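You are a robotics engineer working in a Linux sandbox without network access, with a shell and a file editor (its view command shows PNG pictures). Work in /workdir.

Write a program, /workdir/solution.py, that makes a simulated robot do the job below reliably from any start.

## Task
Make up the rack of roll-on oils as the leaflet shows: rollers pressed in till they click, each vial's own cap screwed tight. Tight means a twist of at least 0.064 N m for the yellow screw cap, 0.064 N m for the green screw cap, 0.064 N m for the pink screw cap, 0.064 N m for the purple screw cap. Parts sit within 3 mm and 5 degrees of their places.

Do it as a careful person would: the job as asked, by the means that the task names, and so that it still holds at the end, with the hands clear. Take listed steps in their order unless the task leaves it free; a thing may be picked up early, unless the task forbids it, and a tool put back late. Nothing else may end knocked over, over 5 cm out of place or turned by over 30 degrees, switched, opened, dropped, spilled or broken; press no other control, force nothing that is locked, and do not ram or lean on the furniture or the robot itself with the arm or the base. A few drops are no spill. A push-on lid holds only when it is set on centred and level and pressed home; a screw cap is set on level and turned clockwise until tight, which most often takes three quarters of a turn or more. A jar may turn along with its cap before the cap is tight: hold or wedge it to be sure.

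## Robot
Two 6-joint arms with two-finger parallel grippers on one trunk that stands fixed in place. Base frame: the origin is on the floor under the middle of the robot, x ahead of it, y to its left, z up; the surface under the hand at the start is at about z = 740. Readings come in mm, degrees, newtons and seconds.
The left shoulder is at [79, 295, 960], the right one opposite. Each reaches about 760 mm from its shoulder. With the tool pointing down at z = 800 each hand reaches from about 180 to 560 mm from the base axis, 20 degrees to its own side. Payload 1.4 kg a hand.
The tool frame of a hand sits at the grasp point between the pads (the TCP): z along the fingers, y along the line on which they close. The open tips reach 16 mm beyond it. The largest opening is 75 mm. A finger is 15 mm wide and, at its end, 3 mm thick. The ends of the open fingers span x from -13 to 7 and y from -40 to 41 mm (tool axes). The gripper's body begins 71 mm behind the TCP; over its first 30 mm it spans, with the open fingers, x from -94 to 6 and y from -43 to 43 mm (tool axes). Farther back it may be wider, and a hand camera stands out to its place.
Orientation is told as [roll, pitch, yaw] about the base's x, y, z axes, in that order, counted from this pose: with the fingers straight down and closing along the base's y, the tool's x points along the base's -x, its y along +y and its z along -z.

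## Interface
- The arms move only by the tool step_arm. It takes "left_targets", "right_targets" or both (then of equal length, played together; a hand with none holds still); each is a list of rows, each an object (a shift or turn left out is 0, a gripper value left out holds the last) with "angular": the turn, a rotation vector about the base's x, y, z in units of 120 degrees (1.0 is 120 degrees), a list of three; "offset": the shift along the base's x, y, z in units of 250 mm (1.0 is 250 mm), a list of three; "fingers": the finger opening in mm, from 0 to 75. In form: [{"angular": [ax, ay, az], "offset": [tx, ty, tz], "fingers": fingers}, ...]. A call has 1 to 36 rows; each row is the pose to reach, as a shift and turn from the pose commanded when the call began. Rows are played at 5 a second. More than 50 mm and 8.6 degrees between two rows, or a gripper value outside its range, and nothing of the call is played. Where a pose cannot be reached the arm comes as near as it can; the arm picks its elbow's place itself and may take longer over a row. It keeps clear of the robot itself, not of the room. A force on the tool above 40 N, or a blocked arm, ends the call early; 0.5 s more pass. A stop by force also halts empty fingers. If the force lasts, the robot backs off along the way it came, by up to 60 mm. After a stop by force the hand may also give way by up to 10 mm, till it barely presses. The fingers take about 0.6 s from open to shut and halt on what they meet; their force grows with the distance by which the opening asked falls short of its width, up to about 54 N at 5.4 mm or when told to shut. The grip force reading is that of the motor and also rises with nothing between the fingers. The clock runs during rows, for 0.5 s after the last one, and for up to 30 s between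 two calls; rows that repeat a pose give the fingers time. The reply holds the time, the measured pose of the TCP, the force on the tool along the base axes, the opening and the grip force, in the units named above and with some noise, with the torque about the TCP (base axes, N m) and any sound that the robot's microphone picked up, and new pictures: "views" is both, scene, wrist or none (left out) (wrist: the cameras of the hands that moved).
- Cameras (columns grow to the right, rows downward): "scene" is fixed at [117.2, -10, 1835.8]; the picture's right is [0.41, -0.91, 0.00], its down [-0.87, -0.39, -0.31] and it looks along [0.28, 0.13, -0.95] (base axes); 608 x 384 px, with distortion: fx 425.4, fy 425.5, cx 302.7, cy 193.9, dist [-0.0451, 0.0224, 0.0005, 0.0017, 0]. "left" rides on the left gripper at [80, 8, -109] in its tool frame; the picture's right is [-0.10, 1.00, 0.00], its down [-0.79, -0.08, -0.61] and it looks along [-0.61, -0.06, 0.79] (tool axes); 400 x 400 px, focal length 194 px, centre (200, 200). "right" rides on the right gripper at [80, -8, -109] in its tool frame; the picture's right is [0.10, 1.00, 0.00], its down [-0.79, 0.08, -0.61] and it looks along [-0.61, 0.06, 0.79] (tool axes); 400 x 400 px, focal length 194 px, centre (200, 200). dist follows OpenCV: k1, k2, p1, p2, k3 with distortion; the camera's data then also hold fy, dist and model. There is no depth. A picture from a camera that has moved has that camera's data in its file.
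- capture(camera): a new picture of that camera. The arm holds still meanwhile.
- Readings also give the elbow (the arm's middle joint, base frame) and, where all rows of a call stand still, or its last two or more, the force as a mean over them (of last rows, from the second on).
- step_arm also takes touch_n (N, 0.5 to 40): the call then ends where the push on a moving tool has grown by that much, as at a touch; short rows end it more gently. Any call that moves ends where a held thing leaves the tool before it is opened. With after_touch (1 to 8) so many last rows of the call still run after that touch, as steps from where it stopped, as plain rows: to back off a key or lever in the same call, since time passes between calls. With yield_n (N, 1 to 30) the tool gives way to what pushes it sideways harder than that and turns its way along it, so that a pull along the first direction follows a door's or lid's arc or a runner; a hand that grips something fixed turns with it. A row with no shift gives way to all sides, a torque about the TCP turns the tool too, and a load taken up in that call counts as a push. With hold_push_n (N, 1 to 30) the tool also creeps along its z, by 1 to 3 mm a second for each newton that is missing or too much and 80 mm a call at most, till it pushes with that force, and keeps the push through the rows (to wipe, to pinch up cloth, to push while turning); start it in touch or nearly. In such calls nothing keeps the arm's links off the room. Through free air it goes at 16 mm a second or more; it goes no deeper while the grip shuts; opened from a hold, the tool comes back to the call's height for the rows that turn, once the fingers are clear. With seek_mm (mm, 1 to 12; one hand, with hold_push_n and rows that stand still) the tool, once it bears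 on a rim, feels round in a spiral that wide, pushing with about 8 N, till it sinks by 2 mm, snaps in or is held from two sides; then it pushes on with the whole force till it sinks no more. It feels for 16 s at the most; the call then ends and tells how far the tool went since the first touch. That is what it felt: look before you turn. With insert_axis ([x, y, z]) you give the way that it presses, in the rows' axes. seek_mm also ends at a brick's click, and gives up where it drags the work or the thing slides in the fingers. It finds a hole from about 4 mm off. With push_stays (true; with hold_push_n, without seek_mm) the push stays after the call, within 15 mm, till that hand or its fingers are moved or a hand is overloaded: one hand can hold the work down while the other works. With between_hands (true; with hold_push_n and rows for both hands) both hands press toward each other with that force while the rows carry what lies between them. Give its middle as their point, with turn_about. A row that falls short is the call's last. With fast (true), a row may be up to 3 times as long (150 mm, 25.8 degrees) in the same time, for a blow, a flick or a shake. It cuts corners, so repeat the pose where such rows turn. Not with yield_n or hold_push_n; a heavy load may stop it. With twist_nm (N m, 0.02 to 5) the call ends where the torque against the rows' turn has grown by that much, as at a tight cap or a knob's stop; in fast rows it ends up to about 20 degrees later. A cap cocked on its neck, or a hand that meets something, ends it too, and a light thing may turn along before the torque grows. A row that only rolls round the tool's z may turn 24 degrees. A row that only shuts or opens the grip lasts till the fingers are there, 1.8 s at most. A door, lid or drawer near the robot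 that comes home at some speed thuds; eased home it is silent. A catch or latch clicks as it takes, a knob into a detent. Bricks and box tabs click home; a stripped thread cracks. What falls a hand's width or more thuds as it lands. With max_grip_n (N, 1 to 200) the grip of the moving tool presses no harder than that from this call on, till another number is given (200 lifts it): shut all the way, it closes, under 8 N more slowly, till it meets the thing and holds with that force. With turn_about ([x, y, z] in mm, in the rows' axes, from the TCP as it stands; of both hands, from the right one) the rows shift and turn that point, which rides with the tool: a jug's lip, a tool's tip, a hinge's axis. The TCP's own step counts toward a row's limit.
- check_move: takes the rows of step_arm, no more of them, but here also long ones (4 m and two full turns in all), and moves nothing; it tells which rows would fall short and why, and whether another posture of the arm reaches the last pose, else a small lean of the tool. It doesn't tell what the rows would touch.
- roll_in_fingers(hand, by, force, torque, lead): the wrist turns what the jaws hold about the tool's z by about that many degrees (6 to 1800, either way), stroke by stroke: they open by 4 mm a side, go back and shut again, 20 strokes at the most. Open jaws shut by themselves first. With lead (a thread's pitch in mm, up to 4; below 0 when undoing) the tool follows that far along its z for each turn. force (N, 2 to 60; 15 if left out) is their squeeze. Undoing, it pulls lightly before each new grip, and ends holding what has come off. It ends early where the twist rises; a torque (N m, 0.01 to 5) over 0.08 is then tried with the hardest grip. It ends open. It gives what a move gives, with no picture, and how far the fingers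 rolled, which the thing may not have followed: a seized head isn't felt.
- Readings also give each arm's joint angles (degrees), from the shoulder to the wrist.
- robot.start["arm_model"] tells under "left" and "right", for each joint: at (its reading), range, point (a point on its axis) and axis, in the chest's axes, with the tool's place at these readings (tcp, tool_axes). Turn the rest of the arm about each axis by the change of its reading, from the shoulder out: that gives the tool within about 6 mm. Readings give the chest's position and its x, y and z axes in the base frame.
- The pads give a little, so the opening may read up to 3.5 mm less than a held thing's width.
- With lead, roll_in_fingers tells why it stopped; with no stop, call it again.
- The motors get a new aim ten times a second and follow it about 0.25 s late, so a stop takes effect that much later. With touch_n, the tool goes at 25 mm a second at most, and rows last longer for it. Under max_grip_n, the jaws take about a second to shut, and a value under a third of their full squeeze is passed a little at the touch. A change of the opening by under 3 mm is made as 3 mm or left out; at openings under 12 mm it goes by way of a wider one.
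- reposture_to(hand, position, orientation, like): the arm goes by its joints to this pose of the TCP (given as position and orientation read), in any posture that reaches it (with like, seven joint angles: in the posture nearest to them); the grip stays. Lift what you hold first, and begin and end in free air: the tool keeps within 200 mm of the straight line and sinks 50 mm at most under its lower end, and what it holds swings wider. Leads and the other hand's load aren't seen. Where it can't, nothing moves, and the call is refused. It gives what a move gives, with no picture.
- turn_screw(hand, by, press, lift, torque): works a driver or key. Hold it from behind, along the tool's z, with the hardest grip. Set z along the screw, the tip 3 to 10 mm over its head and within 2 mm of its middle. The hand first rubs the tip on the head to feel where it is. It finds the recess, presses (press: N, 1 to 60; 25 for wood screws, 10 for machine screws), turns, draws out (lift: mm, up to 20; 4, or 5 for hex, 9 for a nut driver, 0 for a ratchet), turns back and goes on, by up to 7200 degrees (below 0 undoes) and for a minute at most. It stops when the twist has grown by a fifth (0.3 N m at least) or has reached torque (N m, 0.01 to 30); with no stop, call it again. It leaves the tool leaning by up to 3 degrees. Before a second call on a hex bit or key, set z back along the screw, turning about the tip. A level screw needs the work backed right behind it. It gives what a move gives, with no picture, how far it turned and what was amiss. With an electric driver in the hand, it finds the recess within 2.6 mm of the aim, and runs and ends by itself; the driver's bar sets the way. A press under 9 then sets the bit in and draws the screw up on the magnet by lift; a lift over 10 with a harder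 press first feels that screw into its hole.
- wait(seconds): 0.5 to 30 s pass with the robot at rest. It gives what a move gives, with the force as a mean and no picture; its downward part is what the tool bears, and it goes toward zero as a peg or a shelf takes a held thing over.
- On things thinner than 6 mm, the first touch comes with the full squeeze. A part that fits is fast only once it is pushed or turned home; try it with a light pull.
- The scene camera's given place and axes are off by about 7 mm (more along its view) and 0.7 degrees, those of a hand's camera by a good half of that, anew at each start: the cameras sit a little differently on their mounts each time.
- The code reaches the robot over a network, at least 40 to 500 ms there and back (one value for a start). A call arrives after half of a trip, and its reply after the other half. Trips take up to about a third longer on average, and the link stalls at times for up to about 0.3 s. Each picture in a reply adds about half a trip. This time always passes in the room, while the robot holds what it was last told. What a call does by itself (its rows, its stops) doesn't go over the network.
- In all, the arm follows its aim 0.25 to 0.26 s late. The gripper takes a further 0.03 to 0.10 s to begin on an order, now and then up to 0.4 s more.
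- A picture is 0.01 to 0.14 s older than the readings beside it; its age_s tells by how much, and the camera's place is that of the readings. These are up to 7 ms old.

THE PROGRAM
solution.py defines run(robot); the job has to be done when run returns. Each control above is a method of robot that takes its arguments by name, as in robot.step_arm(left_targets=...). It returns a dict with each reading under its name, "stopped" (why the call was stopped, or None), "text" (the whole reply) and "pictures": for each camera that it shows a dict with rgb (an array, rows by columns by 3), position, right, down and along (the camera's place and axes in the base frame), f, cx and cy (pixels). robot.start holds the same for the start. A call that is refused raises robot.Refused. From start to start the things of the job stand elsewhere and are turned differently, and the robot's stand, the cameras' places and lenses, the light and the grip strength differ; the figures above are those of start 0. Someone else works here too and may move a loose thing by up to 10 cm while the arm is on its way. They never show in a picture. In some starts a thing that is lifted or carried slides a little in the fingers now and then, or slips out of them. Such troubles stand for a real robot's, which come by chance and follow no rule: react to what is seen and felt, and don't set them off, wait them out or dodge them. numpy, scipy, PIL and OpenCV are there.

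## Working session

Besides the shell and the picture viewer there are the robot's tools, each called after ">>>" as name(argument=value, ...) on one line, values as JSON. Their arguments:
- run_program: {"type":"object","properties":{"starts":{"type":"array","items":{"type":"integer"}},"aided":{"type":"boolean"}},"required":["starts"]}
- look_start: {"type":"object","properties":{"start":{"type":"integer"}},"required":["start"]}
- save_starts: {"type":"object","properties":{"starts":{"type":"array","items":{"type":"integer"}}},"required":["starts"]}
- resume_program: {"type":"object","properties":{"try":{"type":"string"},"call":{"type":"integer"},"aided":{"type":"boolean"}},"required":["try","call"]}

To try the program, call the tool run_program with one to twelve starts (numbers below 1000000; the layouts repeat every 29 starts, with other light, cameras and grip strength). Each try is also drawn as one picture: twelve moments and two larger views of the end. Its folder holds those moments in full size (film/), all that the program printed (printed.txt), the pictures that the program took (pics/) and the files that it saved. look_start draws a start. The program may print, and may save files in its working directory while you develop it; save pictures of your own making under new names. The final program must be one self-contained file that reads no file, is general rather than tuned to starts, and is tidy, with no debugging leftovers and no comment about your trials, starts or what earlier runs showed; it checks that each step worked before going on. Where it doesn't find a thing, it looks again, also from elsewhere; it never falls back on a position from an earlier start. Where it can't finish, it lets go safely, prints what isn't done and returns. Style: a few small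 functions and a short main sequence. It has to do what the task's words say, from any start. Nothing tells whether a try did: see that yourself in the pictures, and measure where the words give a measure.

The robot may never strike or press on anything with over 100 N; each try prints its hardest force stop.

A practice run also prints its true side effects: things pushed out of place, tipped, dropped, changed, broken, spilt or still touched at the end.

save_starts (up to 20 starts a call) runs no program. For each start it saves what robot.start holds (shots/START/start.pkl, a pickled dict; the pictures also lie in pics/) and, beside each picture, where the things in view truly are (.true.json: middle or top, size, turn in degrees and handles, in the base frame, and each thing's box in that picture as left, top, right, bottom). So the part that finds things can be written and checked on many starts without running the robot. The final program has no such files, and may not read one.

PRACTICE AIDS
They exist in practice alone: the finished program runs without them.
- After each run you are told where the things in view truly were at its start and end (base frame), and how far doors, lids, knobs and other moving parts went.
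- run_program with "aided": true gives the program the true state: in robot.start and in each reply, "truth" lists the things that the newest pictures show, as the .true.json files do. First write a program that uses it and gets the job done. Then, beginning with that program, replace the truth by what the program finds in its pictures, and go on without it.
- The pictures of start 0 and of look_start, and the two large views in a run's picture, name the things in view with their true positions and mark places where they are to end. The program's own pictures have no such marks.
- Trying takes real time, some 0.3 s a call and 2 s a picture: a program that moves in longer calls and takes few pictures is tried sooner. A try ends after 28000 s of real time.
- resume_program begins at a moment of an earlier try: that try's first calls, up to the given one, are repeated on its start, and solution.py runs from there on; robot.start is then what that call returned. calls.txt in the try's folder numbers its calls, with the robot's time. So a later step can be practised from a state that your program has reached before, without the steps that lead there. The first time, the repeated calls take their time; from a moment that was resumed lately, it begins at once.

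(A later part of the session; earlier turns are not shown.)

```bash
cd /workdir/dev/src; cat 40_calibration.py 50_arm.py
```

```text
# ---------------------------------------------------------------- calibration

# Mean and spread of what makes the tool and its camera lie elsewhere than the motors say.
ARM_TERMS = {'zero': ([0] * 6, [0.7, 0.8, 0.8, 4, 2.5, 4]),
             'sag': ([0, 0.1, 0.05, 0.6, 0.5, 0], [0.001, 0.15, 0.15, 0.3, 0.3, 0.001]),
             'play': ([0] * 6, [0.12, 0.07, 0.07, 0.12, 0.12, 0.12]),
             'stand': ([0, 0, -2, 0, -0.95, 0], [2, 3, 3, 0.2, 0.3, 0.001]),
             'tip': ([0] * 3, [1, 1, 3]),
             'mount': ([0] * 6, [4, 4, 5, 0.3, 0.3, 0.3])}
STAND_PER_WRIST_ZERO = 4.6
UNKNOWN_PLACE = (30.0, 30.0, 8.0)


@dataclass
class Edges:
    """Points on a thing's edges, in its own frame, with their direction and the way to the layer's side."""
    owner: str
    layer: str
    points: np.ndarray
    along: np.ndarray
    toward: np.ndarray


def straight_edges(owner, layer, segments, spacing):
    """Edges along segments, each given as start, end and the way to the layer's side."""
    rows = []
    for start, end, toward in segments:
        count = max(1, int(np.linalg.norm(end - start) / spacing))
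        rows += [(start + (end - start) * (k + 0.5) / count, unit(end - start), toward) for k in range(count)]
    return Edges(owner, layer, *np.array(rows, float).transpose(1, 0, 2))


def box_edges(name, eye, plate_seated):
    """Where a box meets the board's colour, as seen from a point in the box's frame."""
    length, width, foot, top = BOXES[name]
    corners = np.array([(length, width, 0), (-length, width, 0), (-length, -width, 0), (length, -width, 0)], float)
    outward = np.array([(0, 1, 0), (-1, 0, 0), (0, -1, 0), (1, 0, 0)], float)
    ahead = ((eye - corners) * outward).sum(1)
    faces_eye, segments = ahead > 0, []
    for k in range(4):
        level = UP * (foot if faces_eye[k] and name != 'board' else top)
        if name == 'base' and plate_seated:
            inset = (length, width, 0) @ np.abs(outward[k]) - (*BOXES['plate'][:2], 0) @ np.abs(outward[k])
            if -ahead[k] * (RACK_TOP - top) > inset * (eye[2] - top):
                level = UP * RACK_TOP - inset * outward[k]
        segments.append((corners[k] + level, corners[(k + 1) % 4] + level, outward[k] * (-1 if name == 'board' else 1)))
        if name != 'board' and faces_eye[k] != faces_eye[k - 1]:
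            segments.append((corners[k] + UP * foot, corners[k] + UP * top, outward[k if faces_eye[k] else k - 1] * 1e-3
                             + outward[k - 1 if faces_eye[k] else k]))
    return straight_edges(name, 'board', segments, 9 if name == 'board' else 5)


def dot_edges(colour, eye):
    """The part of a coloured dot's rim that shows over the walls of the empty base."""
    outward = ring(12)
    points = np.array([SLOT_X[colour], 0, FLOOR_Z]) + DOT_RADIUS * outward
    at_rim = points + (eye - points) * (BOXES['base'][3] - FLOOR_Z) / (eye[2] - FLOOR_Z)
    shown = (np.abs(at_rim[:, :2]) < (102, 20)).all(1)
    return Edges('base', colour, points[shown], np.cross(UP, outward)[shown], -outward[shown])


def finger_edges(opening):
    """The outline of the open fingers' ends, as their own camera sees it."""
    segments = []
    for sign, finger in zip((1, -1), finger_corners(opening, FINGER_DEPTH[:6]) + [0, 0, 0]):
        inward, gap = np.array([0.0, -sign, 0]), np.array([0, 0.3 * sign, 0])
        segments += [(a[1], b[1], inward) for a, b in zip(finger, finger[1:])]
        segments += [(a[3] + gap, b[3] + gap, -inward) for a, b in zip(finger, finger[1:])]
        segments += [(finger[0, 0] + gap, finger[0, 3] + gap, -inward), (finger[0, 0], finger[0, 1], -UP)]
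    return straight_edges('tool', 'dark', segments, 2)


class Calibration:
    """A Kalman filter on both arms' errors and on the places of the boxes, fed with the edges in pictures."""

    def __init__(self):
        terms = {(side, name): term for side in HAND for name, term in ARM_TERMS.items()}
        terms.update({name: ([0, 0, 0], UNKNOWN_PLACE) for name in BOXES})
        ends = np.cumsum([len(mean) for mean, _ in terms.values()])
        self.index = {key: np.arange(end - len(terms[key][0]), end) for key, end in zip(terms, ends)}
        self.state = np.concatenate([mean for mean, _ in terms.values()]).astype(float)
        root = np.diag(np.concatenate([spread for _, spread in terms.values()]))
        for side in HAND:
            root[self.index[side, 'stand'][0]] += STAND_PER_WRIST_ZERO * root[self.index[side, 'zero'][3]]
        self.covariance = root @ root.T
        self.last_q = {}
        self.boxes = set()
        self.plate_seated = False

    def stand(self, side, state):
        error = state[self.index[side, 'stand']]
        return shift(*shoulder(side) + error[:3]) @ turn(*error[3:]) @ shift(*-shoulder(side))

    def drift(self, side, poses, state=None):
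        """The part of the joints' errors that acts like a shifted stand. It grows as the arm is stretched out."""
        small = self.stand(side, (self.state if state is None else state) / 1000)
        return np.nan_to_num(backward(side, small @ poses) - backward(side, poses)) * 1000

    def tool(self, side, q, levers=None, state=None):
        """The tool's true pose at the readings q."""
        state = self.state if state is None else state
        zero, play, sag, tip = (state[self.index[side, name]] for name in ('zero', 'play', 'sag', 'tip'))
        q = q + zero + play + sag * (weight_levers(side, q) if levers is None else levers)
        return forward(side, q + self.drift(side, forward(side, q)[0], state))[0] @ shift(*tip)

    def mount(self, side, state=None):
        error = (self.state if state is None else state)[self.index[side, 'mount']]
        return shift(*error[:3]) @ turn(*error[3:]) @ camera_mount(side)

    def rough_readings(self, side, poses):
        poses = inverse(self.stand(side, self.state)) @ poses @ shift(*-self.state[self.index[side, 'tip']])
        return backward(side, poses) - self.state[self.index[side, 'zero']]

    def readings(self, side, pose):
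        """The readings at which the tool truly has this pose."""
        aim = pose
        for _ in range(4):
            q = self.rough_readings(side, aim)
            if np.isnan(q).any():
                raise Trouble('a pose is out of reach')
            aim = pose @ inverse(self.tool(side, q)) @ aim
        return q

    def leeway(self, side, poses):
        """How many degrees each pose keeps from the nearest end of a joint and from a straight arm; below 0 out of reach."""
        true, read = backward(side, poses), self.rough_readings(side, poses)
        room = np.minimum(np.minimum(true, read) - JOINT_LOW, JOINT_HIGH - np.maximum(true, read)).min(-1)
        bent = read[..., 2] - 22 - np.linalg.norm(self.state[self.index[side, 'stand']][:2])
        return np.nan_to_num(np.minimum(room, bent), nan=-90.0)

    def box(self, name, state=None):
        x, y, heading = (self.state if state is None else state)[self.index[name]]
        return shift(x, y) @ turn(z=heading)

    def set_box(self, name, place, spread=(5, 5, 2)):
        """Starts afresh with a box at x, y and heading."""
        index = self.index[name]
        self.state[index] = place
        self.covariance[index, :] = self.covariance[:, index] = 0
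        self.covariance[index, index] = np.square(spread)
        self.boxes.add(name)

    def loosen(self, name, spread):
        self.covariance[self.index[name], self.index[name]] += np.square(spread)

    def moved(self, side, q):
        """The joints' play is forgotten as the arm moves on."""
        travel = np.abs(q - self.last_q.get(side, q + 90))
        kept = np.ones(len(self.state))
        index = self.index[side, 'play']
        kept[index] = np.exp(-travel / 2 - travel.max() / 30)
        self.state *= kept
        self.covariance *= np.outer(kept, kept)
        self.covariance[index, index] += (1 - kept[index] ** 2) * np.square(ARM_TERMS['play'][1])
        self.last_q[side] = q

    def place(self, picture, margin=2):
        tool = self.tool(picture.side, picture.q, picture.levers)
        picture.place(tool, tool @ self.mount(picture.side), margin)

    def views(self, picture, owners, state):
        """The picture's camera in the frame of each owner."""
        mount = self.mount(picture.side, state)
        camera = self.tool(picture.side, picture.q, picture.levers, state) @ mount
        return {owner: mount if owner == 'tool' else inverse(self.box(owner, state)) @ camera for owner in owners}

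    def match(self, picture, owners, span):
        """For each owner: its edge points that were found in the picture, their pixels and normals."""
        views, matches = self.views(picture, owners, self.state), []
        for owner, view in views.items():
            eye = view[:3, 3]
            groups = [finger_edges(picture.opening) if owner == 'tool' else box_edges(owner, eye, self.plate_seated)]
            if owner == 'base' and not self.plate_seated:
                groups += [dot_edges(colour, eye) for colour in COLOURS]
            for edges in groups:
                pixels = project(view, edges.points)
                shown = ((pixels > 4) & (pixels < PIXELS - 5)).all(1)
                if shown.sum() < 2:
                    continue
                points, pixels = edges.points[shown], pixels[shown]
                normals = unit(project(view, points + 0.1 * edges.along[shown]) - pixels) @ [[0, -1], [1, 0]]
                normals *= np.sign(((project(view, points + 0.1 * edges.toward[shown]) - pixels) * normals).sum(1))[:, None]
                found, sound = find_edges(picture, picture.layers[edges.layer], pixels, normals, span)
                if owner != 'tool':
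                    sound &= sample(picture.free, found) > 0.99
                matches.append((owner, points[sound], found[sound], normals[sound]))
        return matches

    def misfit(self, picture, matches, state):
        views = self.views(picture, {owner for owner, *_ in matches}, state)
        return np.concatenate([np.zeros(0)] + [((project(views[owner], points) - found) * normals).sum(1)
                                               for owner, points, found, normals in matches])

    def solve(self, prior, measures, scale):
        """One robust Gauss-Newton step on measures, each a function of the state and the indices that it uses."""
        information = np.linalg.inv(self.covariance)
        gradient = information @ (self.state - prior)
        for measure, used in measures:
            misfit = measure(self.state)
            slopes = np.array([measure(self.state + 1e-3 * np.eye(len(self.state))[k]) - misfit for k in used]) * 1e3
            weighted = slopes / (1 + (misfit / scale) ** 2) ** 2 / (2 * scale) ** 2
            information[np.ix_(used, used)] += weighted @ slopes.T
            gradient[used] += weighted @ misfit
        self.state = self.state - np.linalg.solve(information, gradient)
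        return np.linalg.inv(information)

    def used(self, side, owners):
        return np.concatenate([self.index[side, name] for name in ARM_TERMS] + [self.index[o] for o in owners if o != 'tool'])

    def learn(self, picture, owners, spans=(6, 3, 2)):
        """Takes in a picture. Tells for each box how many edge points fit along its sides and at its ends."""
        self.moved(picture.side, picture.q)
        prior = self.state.copy()
        for span in spans:
            self.place(picture, int(span / 2) + 2)
            matches = self.match(picture, owners, span)
            measure = (lambda state: self.misfit(picture, matches, state), self.used(picture.side, owners))
            covariance = self.solve(prior, [measure], span / 3)
        self.covariance = (covariance + covariance.T) / 2
        self.place(picture)
        support = {name: np.zeros(2) for name in BOXES}
        for match in matches:
            if match[0] in BOXES:
                at_end = np.abs(match[1][np.abs(self.misfit(picture, [match], self.state)) < 1, 0]) > BOXES[match[0]][0] - 8
                support[match[0]] += (~at_end).sum(), at_end.sum()
        return support

    def find_board(self, pictures):
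        """A first rough calibration that lays the green area's outline in all pictures on one rectangle."""
        for picture in pictures:
            self.place(picture, 12)
        green, wood = (mosaic(pictures, BOARD_Z, layer) for layer in ('board', 'wood'))
        place, score = best_place([(green - wood, patch(340, 120)), (wood - green, patch(380, 160) - patch(340, 120))],
                                  range(-105, -74, 3))
        if score < 0.5:
            raise Trouble('the board is not in view')
        self.set_box('board', place, UNKNOWN_PLACE)
        outlines = [board_outline(picture, self.box('board')) for picture in pictures]

        def off_outline(picture, outline):
            def measure(state):
                points = on_level(self.views(picture, ['board'], state)['board'], outline, BOARD_Z)
                return (np.abs(points[:, :2]) - BOXES['board'][:2]).max(1)
            return measure, self.used(picture.side, ['board'])

        prior = self.state.copy()
        for scale in (40, 25, 15, 8, 5, 3, 2):
            self.solve(prior, [off_outline(p, o) for p, o in zip(pictures, outlines)], scale)


def board_outline(picture, board):
    """Pixels on the outer border of the board's colour."""
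    green = cv2.morphologyEx(((picture.layers['board'] > 0.5) * picture.free).astype(np.uint8), cv2.MORPH_OPEN, np.ones((5, 5)))
    contours = [c[:, 0] for c in cv2.findContours(green, cv2.RETR_EXTERNAL, cv2.CHAIN_APPROX_NONE)[0] if cv2.contourArea(c) > 400]
    view = inverse(board) @ picture.camera
    contours = [c for c in contours if (np.abs(on_level(view, c, BOARD_Z)[:, :2]) < (400, 180)).all(1).mean() > 0.8]
    if not contours:
        return np.zeros((0, 2))
    pixels = np.concatenate(contours)
    hull = np.zeros_like(green)
    paint(hull, pixels)
    outer = grow(1 - hull, 2) * (1 - grow(np.pad(1 - picture.free[1:-1, 1:-1], 1, constant_values=1), 4))
    return pixels[outer[pixels[:, 1], pixels[:, 0]] > 0][::4].astype(float)


# ---------------------------------------------------------------- finding the boxes

CELL = 3.0
GRID = np.stack(np.meshgrid(np.arange(180, 800, CELL), np.arange(-560, 700, CELL)), -1)


def mosaic(pictures, z, layer):
    """A layer as it would look from above if all lay at the height z; near and steep views count most."""
    points = np.dstack([GRID, np.full(GRID.shape[:2], z)])
    total, weights = 0, 0.02
    for picture in pictures:
        pixels = project(picture.camera, points)
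        weight = sample(picture.free, pixels) * unit(picture.camera[:3, 3] - points)[..., 2] ** 4
        total, weights = total + weight * sample(picture.layers[layer], pixels), weights + weight
    return (total / weights).astype(np.float32)


def patch(half_length, half_width, x=0.0):
    """A rectangle on a square grid, with its length along the columns."""
    along, across = np.meshgrid(*[np.arange(-135, 136) * CELL] * 2)
    return (ramp(np.abs(along - x) - half_length, 1.5, -1.5) * ramp(np.abs(across) - half_width, 1.5, -1.5)).astype(np.float32)


def best_place(pairs, headings, allowed=True):
    """The x, y and heading at which mosaics have the highest means over their patches, and the sum of these means."""
    reach = 1 + int(max(np.hypot(*(np.argwhere(shape) - 135).T).max() for _, shape in pairs))
    best = (None, -np.inf)
    for heading in headings:
        matrix = cv2.getRotationMatrix2D((135, 135), -heading, 1) + [[0, 0, reach - 135]] * 2
        score = sum(cv2.filter2D(image, -1, cv2.warpAffine(shape, matrix, (2 * reach + 1,) * 2) / shape.sum(),
                                 borderType=cv2.BORDER_CONSTANT) for image, shape in pairs)
        cell = np.unravel_index(np.argmax(np.where(allowed, score, -9)), score.shape)
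        if score[cell] > best[1]:
            best = ((*GRID[cell], heading), score[cell])
    return best


def search_box(calibration, name, pictures):
    """The rough place of the base, the plate or the block, and how well the pictures agree with it."""
    length, width, foot, top = BOXES[name]
    level = 0.4 * foot + 0.6 * top
    green, own = mosaic(pictures, level, 'board'), mosaic(pictures, level, 'plate' if name == 'plate' else 'wood')
    pairs = [(own - green, patch(length, width)), (0.5 * green - 0.5 * own, patch(length + 14, width + 14) - patch(length + 3, width + 3))]
    headings = np.arange(0, 180, 4)
    if name == 'base' and calibration.plate_seated:
        pairs.append((mosaic(pictures, RACK_TOP, 'plate'), patch(*BOXES['plate'][:2])))
        headings = headings - 88 + calibration.state[calibration.index['base'][2]]
    elif name == 'base':
        pairs += [(0.5 * mosaic(pictures, FLOOR_Z, colour), patch(10, 10, x)) for colour, x in SLOT_X.items()]
        headings = np.arange(0, 360, 4)
    on_board = carry(inverse(calibration.box('board')), np.dstack([GRID, GRID[..., 0]]))
    return best_place(pairs, headings, (np.abs(on_board[..., :2]) < ((290, 100) if name == 'block' else (350, 140))).all(-1))


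def search_leaflet(pictures):
    """The frame of the leaflet's foot, with y toward its back."""
    white, wood = (mosaic(pictures, TABLE_Z + 2, layer) for layer in ('white', 'wood'))
    behind, before = (np.roll(patch(LEAFLET_HALF_WIDTH, 12), rows, 0) for rows in (4, -4))
    x, y, heading = best_place([(white - wood, behind), (wood - white, before)], np.arange(-110, -69, 1.5), GRID[..., 0] > 600)[0]
    return shift(x, y) @ turn(z=heading)


# ---------------------------------------------------------------- moving an arm

STIFFNESS = np.radians([80.0, 80, 80, 10, 10, 10])
SHAKE = np.array([0.45, 1.1, -1.1, 0.6, 0.55, 0.6])
HOVER = 45.0
PARKED = {side: tool_pose((230, 500 * side, 960), 50 * side) for side in HAND}


def joint_path(side, corners, step=35):
    """Even steps of the joints from the first corner through the others, each short enough for a row."""
    path = []
    for start, end in zip(corners, corners[1:]):
        poses = [forward(side, q)[0] for q in np.linspace(start, end, 5)]
        longest = max(max(np.linalg.norm(b[:3, 3] - a[:3, 3]) / step, np.linalg.norm(turn_between(a, b)) / 7.5)
                      for a, b in zip(poses, poses[1:]))
        path += list(np.linspace(start, end, int(4 * longest) + 2)[1:])
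    return path


def between(poses, step, degrees=5.0):
    """Even steps on straight lines from the first pose through the others."""
    steps = []
    for start, end in zip(poses, poses[1:]):
        count = int(max(np.linalg.norm(end[:3, 3] - start[:3, 3]) / step, np.linalg.norm(turn_between(start, end)) / degrees)) + 1
        steps += [blend(start, end, k / count) for k in range(1, count + 1)]
    return steps


def shaken(path, strength=0.6, fading=8):
    """A path with a slight shaking that keeps the joints from sticking, and that dies away at the path's end."""
    rows = [*path, *[path[-1]] * fading]
    shares = [strength] * len(path) + list(np.linspace(0, 0.8, fading)[::-1])
    return [q + SHAKE * share * (-1) ** k for k, (q, share) in enumerate(zip(rows, shares))]


def yielding(side, pose, point):
    """How far the joints give for each newton that lifts a point of the tool, and the most that is not felt as a block."""
    q = backward(side, pose)
    joints = forward(side, q)[1]
    give = np.cross(joints[:, 1], carry(pose, point) - joints[:, 0])[:, 2] / 1000 / STIFFNESS
    return give, min(11.5 / np.abs(give).max(), 132 / np.linalg.norm((forward(side, q + give)[0] - pose)[:3, 3]))


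def bearing_down(calibration, side, pose, force, point):
    """The aim at which the soft joints keep the tool at a pose while a point of it pushes down with a force."""
    give, most = yielding(side, pose, point)
    return calibration.readings(side, pose) - give * min(force, most)


class Arm:
    """Takes true poses, sends the rows that lead there and keeps the newest readings."""

    def __init__(self, robot, side, calibration):
        self.robot, self.side, self.name, self.calibration = robot, side, HAND[side], calibration
        self.cast, self.heard = None, ''
        self.reposture(PARKED[side])

    def reposture(self, read):
        """Goes to a pose as the motors read it, which also makes sure of where the arm aims."""
        axes = (read @ FINGERS_DOWN)[:3, :3]
        angles = np.degrees([np.arctan2(axes[2, 1], axes[2, 2]), -np.arcsin(axes[2, 0]), np.arctan2(axes[1, 0], axes[0, 0])])
        self.note(self.robot.reposture_to(hand=self.name, position=read[:3, 3].tolist(), orientation=angles.tolist()))
        self.aim = backward(self.side, read)

    def note(self, reply):
        roll, pitch, yaw = reply[f'{self.name}_orientation']
        read = shift(*reply[f'{self.name}_position']) @ turn(z=yaw) @ turn(y=pitch) @ turn(x=roll) @ FINGERS_DOWN
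        self.q = backward(self.side, read)
        if np.isnan(self.q).any():
            self.q = np.delete(reply[f'{self.name}_joint angles'], 2)
        self.opening = reply[f'{self.name}_grip_width']
        self.heard += str(reply.get('heard') or '')
        self.reply = reply

    @property
    def tool(self):
        return self.calibration.tool(self.side, self.q)

    def play(self, path, fingers=None, **options):
        """Plays joint angles as rows."""
        for first in range(0, len(path), 36):
            start, part = forward(self.side, self.aim)[0], path[first:first + 36]
            rows = [{'offset': list((pose[:3, 3] - start[:3, 3]) / 250), 'angular': list(turn_between(start, pose) / 120),
                     **({} if fingers is None else {'fingers': float(fingers)})}
                    for pose in (forward(self.side, q)[0] for q in part)]
            self.note(self.robot.step_arm(**{f'{self.name}_targets': rows}, **options))
            self.aim = part[-1]
            if self.reply['stopped'] or 'the measured one' in self.reply['text']:
                self.aim = self.q
                raise Trouble(f"the {self.name} arm was stopped: {self.reply['stopped'] or 'out of reach'}")

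    def paced(self, path):
        """A path with more rows where the joints' errors change, since these follow only slowly."""
        corners = [self.aim, *path]
        drifts = self.calibration.drift(self.side, np.array([forward(self.side, q)[0] for q in corners]))
        counts = np.minimum(np.abs(np.diff(drifts, axis=0)).max(1) / 0.8, 20).astype(int) + 1
        return [q for start, end, count in zip(corners, path, counts) for q in np.linspace(start, end, count + 1)[1:]]

    def through(self, poses, step, degrees=5.0):
        """The joints' path on straight lines from where the arm aims through poses."""
        start = self.calibration.tool(self.side, self.aim)
        return self.paced([self.calibration.readings(self.side, pose) for pose in between([start, *poses], step, degrees)])

    def slide(self, pose, step=12, fingers=None):
        path = self.through([pose], step)
        self.play(path + path[-1:], fingers)

    def ease(self, pose, step=6, fingers=None):
        """Goes straight to a pose and comes to rest right there. Tells how far above it the tool has stayed."""
        self.play(shaken(self.through([pose], step)), fingers)
        return self.tool[2, 3] - pose[2, 3]

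    def rise(self, step=6):
        """Goes straight up to hovering height, or as near to that as the arm reaches."""
        poses = np.array([shift(z=share * HOVER) @ self.tool for share in (1, 0.7, 0.4)])
        self.play(shaken(self.through([poses[np.argmax(self.calibration.leeway(self.side, poses) > -3)]], step), fading=1))

    def press(self, pose, force, point, rows=4):
        aim = bearing_down(self.calibration, self.side, pose, force, point)
        self.play(shaken(list(np.linspace(self.aim, aim, rows + 1)[1:]), 0.5, 4))

    def grip(self, opening, force=200, rows=3):
        self.play([self.aim] * rows, min(opening, 75), max_grip_n=force)

    def picture(self):
        reply = self.robot.capture(camera=self.name)
        picture = Picture(self.side, reply['pictures'][self.name]['rgb'], self.q, self.opening, self.cast)
        self.cast = picture.cast
        self.calibration.place(picture)
        return picture
```

```bash
cd /workdir/dev/src; cat 60_room.py 65_parts.py
```

```text
# ---------------------------------------------------------------- room to move

# Foot, top and radius of the cylinders that each kind of part fills; its frame lies in the middle of its foot.
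CYLINDERS = {'vial': ((0, 59, 14.5), (59, 74, 9.7)), 'roller': ((0, 8, 6.6), (8, 22, 8.4)), 'cap': ((0, 29, 13),)}
LENGTH = {'vial': 74.0, 'roller': 22.0, 'cap': 29.0, 'plate': 14.0}
LEAFLET_HALF_WIDTH, LEAFLET_LEAN, TRUNK_FRONT, TRUNK_HALF_WIDTH = 210, 36, 140, 180
PAD_END = TIP_Z + 2.4
SEAT_Z = {'vial': FLOOR_Z, 'roller': 821.0, 'cap': 822.5}


def seat_of(kind, colour):
    return shift(SLOT_X[colour], 0, SEAT_Z[kind])


@dataclass(eq=False)
class Part:
    """A part with its pose, if that is known; in the rack, its seat is its pose in the base's frame. It is fast once its step is done."""
    kind: str
    colour: str
    pose: np.ndarray = None
    seat: np.ndarray = None
    fast: bool = False

    @property
    def name(self):
        return self.kind if self.kind in ('roller', 'plate') else f'{self.colour} {self.kind}'

    @property
    def middle(self):
        return carry(self.pose, UP * LENGTH[self.kind] / 2)

    def skin(self):
        """Points on its outside, in its own frame."""
        if self.kind == 'plate':
            return box_corners(np.linspace(-113, 113, 20), (-23, 0, 23), (0,))
        return np.concatenate([ring(8) * radius + UP * z for foot, top, radius in CYLINDERS[self.kind]
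                               for z in np.linspace(foot, top, int((top - foot) / 15) + 2)])


def hand_skin(opening, side):
    """Points on the outside of the fingers, the gripper's body, the wrist and the camera."""
    corners = finger_corners(opening, (0, 5, 10, 16, 23, 31, 42, 55, 68, 82))
    corners[:, 0, :, 2] = PAD_END
    across = [corners[:, :, 1] + share * (corners[:, :, 2] - corners[:, :, 1]) for share in (0.25, 0.5, 0.75)]
    body = box_corners(np.linspace(-94, 6, 7), np.linspace(-45, 45, 6), (-68,))
    sides = box_corners((-94, -44, 6), (-45, 0, 45), (-100,))
    wrist = [ring(8) * 36 + (-44, 0, z) for z in (-130, -170, -200)]
    camera = carry(camera_mount(side), box_corners((-17, 0, 17), (-15, 0, 15), (2, -24)))
    rod = box_corners((10, 25, 40, 55), (8 * side,), (-118,))
    return np.concatenate([points.reshape(-1, 3) for points in (corners, *across, body, sides, *wrist, camera, rod)])


def outside(excess):
    """The distance from a box, given how far a point lies beyond it along each axis."""
    return np.sqrt(sum(np.maximum(each, 0) ** 2 for each in excess)) + np.minimum(np.maximum.reduce(excess), 0)


class Room:
    """What stands where."""

    def __init__(self, calibration):
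        self.calibration = calibration
        self.parts = [Part(kind, 'white' if kind == 'roller' else colour) for kind in ('cap', 'vial', 'roller') for colour in COLOURS]
        self.leaflet = shift(x=760) @ turn(z=-90)

    def loose(self, kind=None):
        return [part for part in self.parts if part.seat is None and kind in (None, part.kind)]

    def over(self, colour, kind=None):
        """The parts that sit over a colour's dot."""
        return tuple(part for part in self.parts if part.seat is not None and kind in (None, part.kind)
                     and part.seat[0, 3] == SLOT_X[colour])

    def follow_base(self):
        for part in self.parts:
            if part.seat is not None:
                part.pose = self.calibration.box('base') @ part.seat

    def ground(self, places, radius=0.0):
        """The height of what parts rest on at places: the table, the board or the holes of the block."""
        heights = np.full(len(places), TABLE_Z)
        for name, height, inset in (('board', BOARD_Z, -0.7 * radius), ('block', BLOCK_FLOOR_Z, 8)):
            local = carry(inverse(self.calibration.box(name)), places * (1, 1, 0))
            heights[(np.abs(local[:, :2]) + inset < BOXES[name][:2]).all(1)] = height
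        return heights

    def corners(self, name):
        length, width, foot, top = BOXES[name]
        return carry(self.calibration.box(name), box_corners((-length, length), (-width, width), (foot, top)))

    def from_box(self, name, points):
        length, width, _, top = BOXES[name]
        x, y, z = carry(inverse(self.calibration.box(name)), points).T
        top = RACK_TOP if name == 'base' and self.calibration.plate_seated else top
        return outside([np.abs(x) - length, np.abs(y) - width, z - top])

    def from_ground(self, points):
        return np.minimum.reduce([points[:, 2] - TABLE_Z, self.from_box('board', points), self.from_box('block', points)])

    def from_leaflet(self, points):
        along, behind, z = carry(inverse(self.leaflet), points).T
        lean = np.radians(LEAFLET_LEAN)
        return outside([np.abs(along) - LEAFLET_HALF_WIDTH - 10, (z - TABLE_Z) * np.sin(lean) - behind * np.cos(lean)])

    def from_things(self, points, but=()):
        """The distance of each point from the nearest thing that stands on the board or the table."""
        distance = np.minimum(self.from_leaflet(points), outside([points[:, 0] - TRUNK_FRONT, np.abs(points[:, 1]) - TRUNK_HALF_WIDTH]))
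        low = np.flatnonzero(points[:, 2] < 880)
        for name in self.calibration.boxes - {'board', *but}:
            distance[low] = np.minimum(distance[low], self.from_box(name, points[low]))
        for part in self.parts:
            if part.pose is not None and part not in but:
                near = low[(np.abs(points[low] - part.middle) < 70).all(1)]
                x, y, z = carry(inverse(part.pose), points[near]).T
                for foot, top, radius in CYLINDERS[part.kind]:
                    distance[near] = np.minimum(distance[near], outside([np.hypot(x, y) - radius, foot - z, z - top]))
        return distance

    def gaps(self, poses, skin, but=()):
        """For each pose of a skin, its least distance from the ground and from other things."""
        points = (skin @ poses[:, :3, :3].transpose(0, 2, 1) + poses[:, None, :3, 3]).reshape(-1, 3)
        return (self.from_ground(points).reshape(len(poses), len(skin)).min(1),
                self.from_things(points, but).reshape(len(poses), len(skin)).min(1))


# ---------------------------------------------------------------- finding the round parts

# Each kind's surface as turned stretches: their look, then radius and height at the start and at the end.
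SURFACES = {'vial': (('oil', 0, 2, 12.5, 2), ('oil', 12.5, 2, 12.5, 30.5), ('band', 14.6, 30.5, 14.6, 52.5), ('oil', 12.5, 51, 0, 51)),
            'cap': (('dim', 0, 0, 10.5, 0), ('plain', 10.5, 0, 12.9, 0), ('plain', 12.9, 0, 12.9, 29), ('plain', 12.9, 29, 0, 29)),
            'roller': (('plain', 0, 0, 6.4, 0), ('plain', 6.6, 0, 6.6, 8), ('plain', 6.6, 8, 8.4, 8), ('plain', 8.4, 8, 8.4, 16.5),
                       ('plain', 8.4, 16.5, 5, 18.5), ('dim', 4.6, 18.5, 3.3, 20.7), ('dim', 3.3, 20.7, 0, 22))}
WIDEST = {'vial': (14.6, 30.5, 52.5), 'cap': (12.9, 0, 29), 'roller': (8.4, 8, 16.5)}

# How well pictures must agree with a loose part, and with one in the rack.
IN_SEAT = -0.25
FAIR = {'vial': 0.1, 'cap': 0.45, 'roller': 0.3}
DISC = cv2.getStructuringElement(cv2.MORPH_ELLIPSE, (5, 5))

# The tilts at which each kind comes to rest, with the height of its middle above the ground.
LEANING_VIAL = ((40, 37.7), (55, 33.1), (70, 26.3))
RESTS = {'vial': ((0, 37), (90, 14.5)), 'cap': ((0, 14.5), (90, 13), (180, 14.5)), 'roller': ((0, 11), (90, 8.4), (135, 9.2))}


@cache
def surface(kind, pitch):
    """Points on a kind's surface, their outward normals with the length of their area, and their looks."""
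    points, normals, looks = [], [], []
    for look, *ends in SURFACES[kind]:
        start, end = np.reshape(ends, (2, 2))
        count = int(np.linalg.norm(end - start) / pitch) + 1
        outward, up = (end - start)[::-1] * (1, -1) / count
        for k in range(count):
            radius, z = start + (end - start) * (k + 0.5) / count
            around = carry(turn(z=137.5 * k), ring(int(2 * np.pi * radius / pitch) + 4))
            points.append(around * radius + UP * z)
            normals.append((around * outward + UP * up) * 2 * np.pi * radius / len(around))
            looks += [look] * len(around)
    return np.concatenate(points).astype(np.float32), np.concatenate(normals).astype(np.float32), np.array(looks)


def in_view(kind, poses, picture, pitch):
    """For each pose and each point of a kind's surface: its pixel, and how many pixels it stands for."""
    points, normals, _ = surface(kind, pitch)
    radius, foot, top = WIDEST[kind]
    views = (inverse(poses) @ picture.camera).astype(np.float32)
    rays = views[:, None, :3, 3] - points
    seen = -rays @ views[:, :3, :3]
    depth = np.maximum(seen[..., 2], 20)
    pixels = seen[..., :2] * (FOCAL / depth[..., None]) + CENTRE
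    share = (np.clip(points[:, 2], foot, top) - points[:, 2]) / (rays[..., 2] + 1e-6)
    hidden = (share > 0) & (np.hypot(*(points[:, :2] + share[..., None] * rays[..., :2]).T).T < radius)
    return pixels, np.maximum((rays * normals).sum(2), 0) * FOCAL ** 2 / depth ** 3 * ~hidden * sample(picture.free, pixels)


def agreement(part, poses, pictures, pitch, lenient=False):
    """For each pose: by how many pixels the pictures speak for a part there, and how many it would cover."""
    _, normals, looks = surface(part.kind, pitch)
    votes, area = np.zeros((2, len(poses)))
    for picture in pictures:
        pixels, weight = in_view(part.kind, poses, picture, pitch)
        own = picture.layers[part.colour]
        layers = {**picture.layers, 'plain': own, 'dim': np.maximum(own, 0.8 * picture.layers['dark'])}
        shown = np.zeros_like(weight)
        for look in set(looks):
            shown[:, looks == look] = sample(layers[look], pixels[:, looks == look])
        if lenient and part.kind == 'vial':
            shown = np.maximum(shown, 0.75 * sample(np.maximum(layers['pale'], layers['glare']), pixels))
        area += weight.sum(1)
        votes += (weight * (2 * shown - 1)).sum(1)
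        if part.kind != 'vial':
            lit = np.where(looks == 'dim', -0.8, poses[:, 2, :3] @ unit(normals).T)
            core = weight * sample(cv2.erode(cv2.morphologyEx(own, cv2.MORPH_CLOSE, DISC), DISC), pixels) ** 2
            votes += 0.7 * (weight * shown).sum(1) * correlation(lit, sample(picture.light, pixels), core)
    return votes, area


def shows(part, pose, pictures):
    """How well the pictures agree with a part at a pose: about 1 if it is there, -1 if not."""
    pictures = best_views(pictures, carry(pose, UP * LENGTH[part.kind] / 2), 5)
    votes, area = np.ravel(agreement(part, pose[None], pictures, WIDEST[part.kind][0] / 8, lenient=True))
    return (votes - 10) / (area + 10)


def band_colours(vial, pictures):
    """The share of a vial's band that shows each colour."""
    counts, area, band = np.zeros(len(COLOURS)), 30.0, surface('vial', 1.0)[2] == 'band'
    for picture in best_views(pictures, vial.middle, 8):
        pixels, weight = (each[0, band] for each in in_view('vial', vial.pose[None], picture, 1.0))
        counts += [weight @ sample(picture.layers[colour], pixels) for colour in COLOURS]
        area += weight.sum()
    return counts / area


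def correlation(first, second, weights):
    weights = weights / (weights.sum(1, keepdims=True) + 1e-6)
    first, second = (each - (weights * each).sum(1, keepdims=True) for each in (first, second))
    return (weights * first * second).sum(1) / np.sqrt(((weights * first ** 2).sum(1) + 0.02) * ((weights * second ** 2).sum(1) + 0.005))


def resting(room, kind, rest, places):
    """The poses of a part at rest, with its middle and heading at places."""
    (tilt, height), poses = rest, np.zeros((len(places), 4, 4))
    cos, sin = np.cos(np.radians(places[:, 2])), np.sin(np.radians(places[:, 2]))
    poses[:, 0, 0], poses[:, 0, 1], poses[:, 1, 0], poses[:, 1, 1], poses[:, 2, 2], poses[:, 3, 3] = cos, -sin, sin, cos, 1, 1
    poses[:, :2, 3], poses[:, 2, 3] = places[:, :2], room.ground(places, WIDEST[kind][0]) + height
    return poses @ turn(y=tilt) @ shift(z=-LENGTH[kind] / 2)


def combinations(*values):
    return np.stack(np.meshgrid(*values, indexing='ij'), -1).reshape(-1, len(values)).astype(float)


def climb(score, start, steps, rounds):
    """Seeks the highest score near start, with ever shorter steps."""
    best, moves = np.array(start, float), combinations(*[(0, -step, step) if step else (0,) for step in steps])
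    for _ in range(4 * rounds):
        k = np.argmax(score(best + moves))
        best += moves[k]
        if k == 0:
            moves, rounds = moves / 2, rounds - 1
        if rounds == 0:
            break
    return best


def best_views(pictures, point, count):
    """The pictures that show a point largest."""
    shown = [p for p in pictures if sample(p.free, project(p.camera, point + 12 * ring(6))).mean() > 0.6]
    return sorted(shown, key=lambda p: np.linalg.norm(p.camera[:3, 3] - point))[:count]


def fit_at_rest(room, part, spot, pictures, reach=8):
    """The pose at rest near a spot that the pictures speak for most."""
    pitch = WIDEST[part.kind][0] / 8
    pictures, found = best_views(pictures, np.r_[spot[:2], 765], 5), []
    by_leaflet = part.kind == 'vial' and room.from_leaflet(np.r_[spot[:2], 790][None])[0] < 85
    for rest in RESTS[part.kind] + (LEANING_VIAL if by_leaflet else ()):
        def score(places, coarse=1):
            return agreement(part, resting(room, part.kind, rest, places), pictures, coarse * pitch)[0]

        turns = rest[0] % 180 > 0
        places = combinations(*[(-reach, 0, reach)] * 2, range(0, 360 if turns else 1, 20)) + (*spot[:2], 0)
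        if part.kind == 'vial' and turns:
            places[:, :2] -= 4.5 * np.c_[np.cos(np.radians(places[:, 2])), np.sin(np.radians(places[:, 2]))]
        rough = climb(lambda places: score(places, 2.5), places[np.argmax(score(places, 2.5))], (4, 4, 10 * turns), 2)
        for flip in (0, 180)[:1 + turns]:
            pose = resting(room, part.kind, rest, climb(score, rough + (0, 0, flip), (1.6, 1.6, 8 * turns), 4)[None])
            votes, area = np.ravel(agreement(part, pose, pictures, pitch))
            found.append((votes / (area + 1) ** 0.7, pose[0]))
    return max(found, key=lambda fit: fit[0])[1]


def settle(room, part, pose, pictures):
    """A pose at rest, shifted and turned about the vertical to where the pictures speak for it most."""
    middle = carry(pose, UP * LENGTH[part.kind] / 2)

    def poses(moves):
        return np.array([shift(x, y) @ about(middle, turn(z=angle)) @ pose for x, y, angle in moves])

    steps = (0.8, 0.8, 4 * (abs(pose[2, 2]) < 0.99))
    return poses([climb(lambda moves: agreement(part, poses(moves), pictures, WIDEST[part.kind][0] / 12)[0], (0, 0, 0), steps, 3)])[0]


def in_fingers(part, hold, picture):
    """How far a held part is seen to lie ahead of where it should, and by how much it is tilted there."""
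    if part.kind == 'plate':
        return np.zeros(2)

    def score(moves):
        poses = np.array([picture.tool @ shift(x) @ about((0, 0, 8), turn(y=angle)) @ hold for x, angle in moves])
        return agreement(part, poses, [picture], WIDEST[part.kind][0] / 12)[0]

    return climb(score, (0, 0), (1.6, 6), 4)


def apart(room, part, pictures):
    """The pictures without what could be taken for a part: the base, the leaflet and other parts of like colour."""
    bodies = [room.corners('base')]
    if part.kind != 'vial':
        reach = LEAFLET_HALF_WIDTH + 5
        bodies.append(carry(room.leaflet @ shift(0, -3, TABLE_Z) @ turn(x=-LEAFLET_LEAN), box_corners((-reach, reach), (0,), (0, 120))))
    bodies += [carry(other.pose, other.skin()) for other in room.parts if other is not part and other.pose is not None
               and (other.colour == part.colour or 'vial' in (part.kind, other.kind))]
    return [picture.without(bodies) for picture in pictures]


def search_part(room, part, pictures):
    """A part's pose anywhere on the table, or None."""
    def blurred(image, width):
        return cv2.GaussianBlur(image, (0, 0), width / CELL)

    on_table = blurred(mosaic(pictures, TABLE_Z, 'wood') + mosaic(pictures, TABLE_Z, 'board'), 25) > 0.25
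    pictures, radius = apart(room, part, pictures), WIDEST[part.kind][0]
    layer, levels = ('oil', (760, 785)) if part.kind == 'vial' else (part.colour, (758,))
    heat = np.max([blurred(image, 0.6 * radius) - blurred(image, 2 * radius) for image in (mosaic(pictures, z, layer) for z in levels)], 0)
    places = np.dstack([GRID, np.full(heat.shape, 765)]).reshape(-1, 3)
    heat *= on_table & (room.from_leaflet(places) > 0).reshape(heat.shape) & (np.abs(GRID[..., 0] - 480) < 265)
    best = (FAIR[part.kind], None)
    for _ in range(3):
        spot = GRID[np.unravel_index(np.argmax(heat), heat.shape)]
        heat[np.linalg.norm(GRID - spot, axis=-1) < 25] = 0
        pose = fit_at_rest(room, part, spot, pictures)
        best = max(best, (shows(part, pose, pictures), pose), key=lambda fit: fit[0])
        if best[0] > max(FAIR[part.kind] + 0.35, 0.5):
            break
    return best[1]
```

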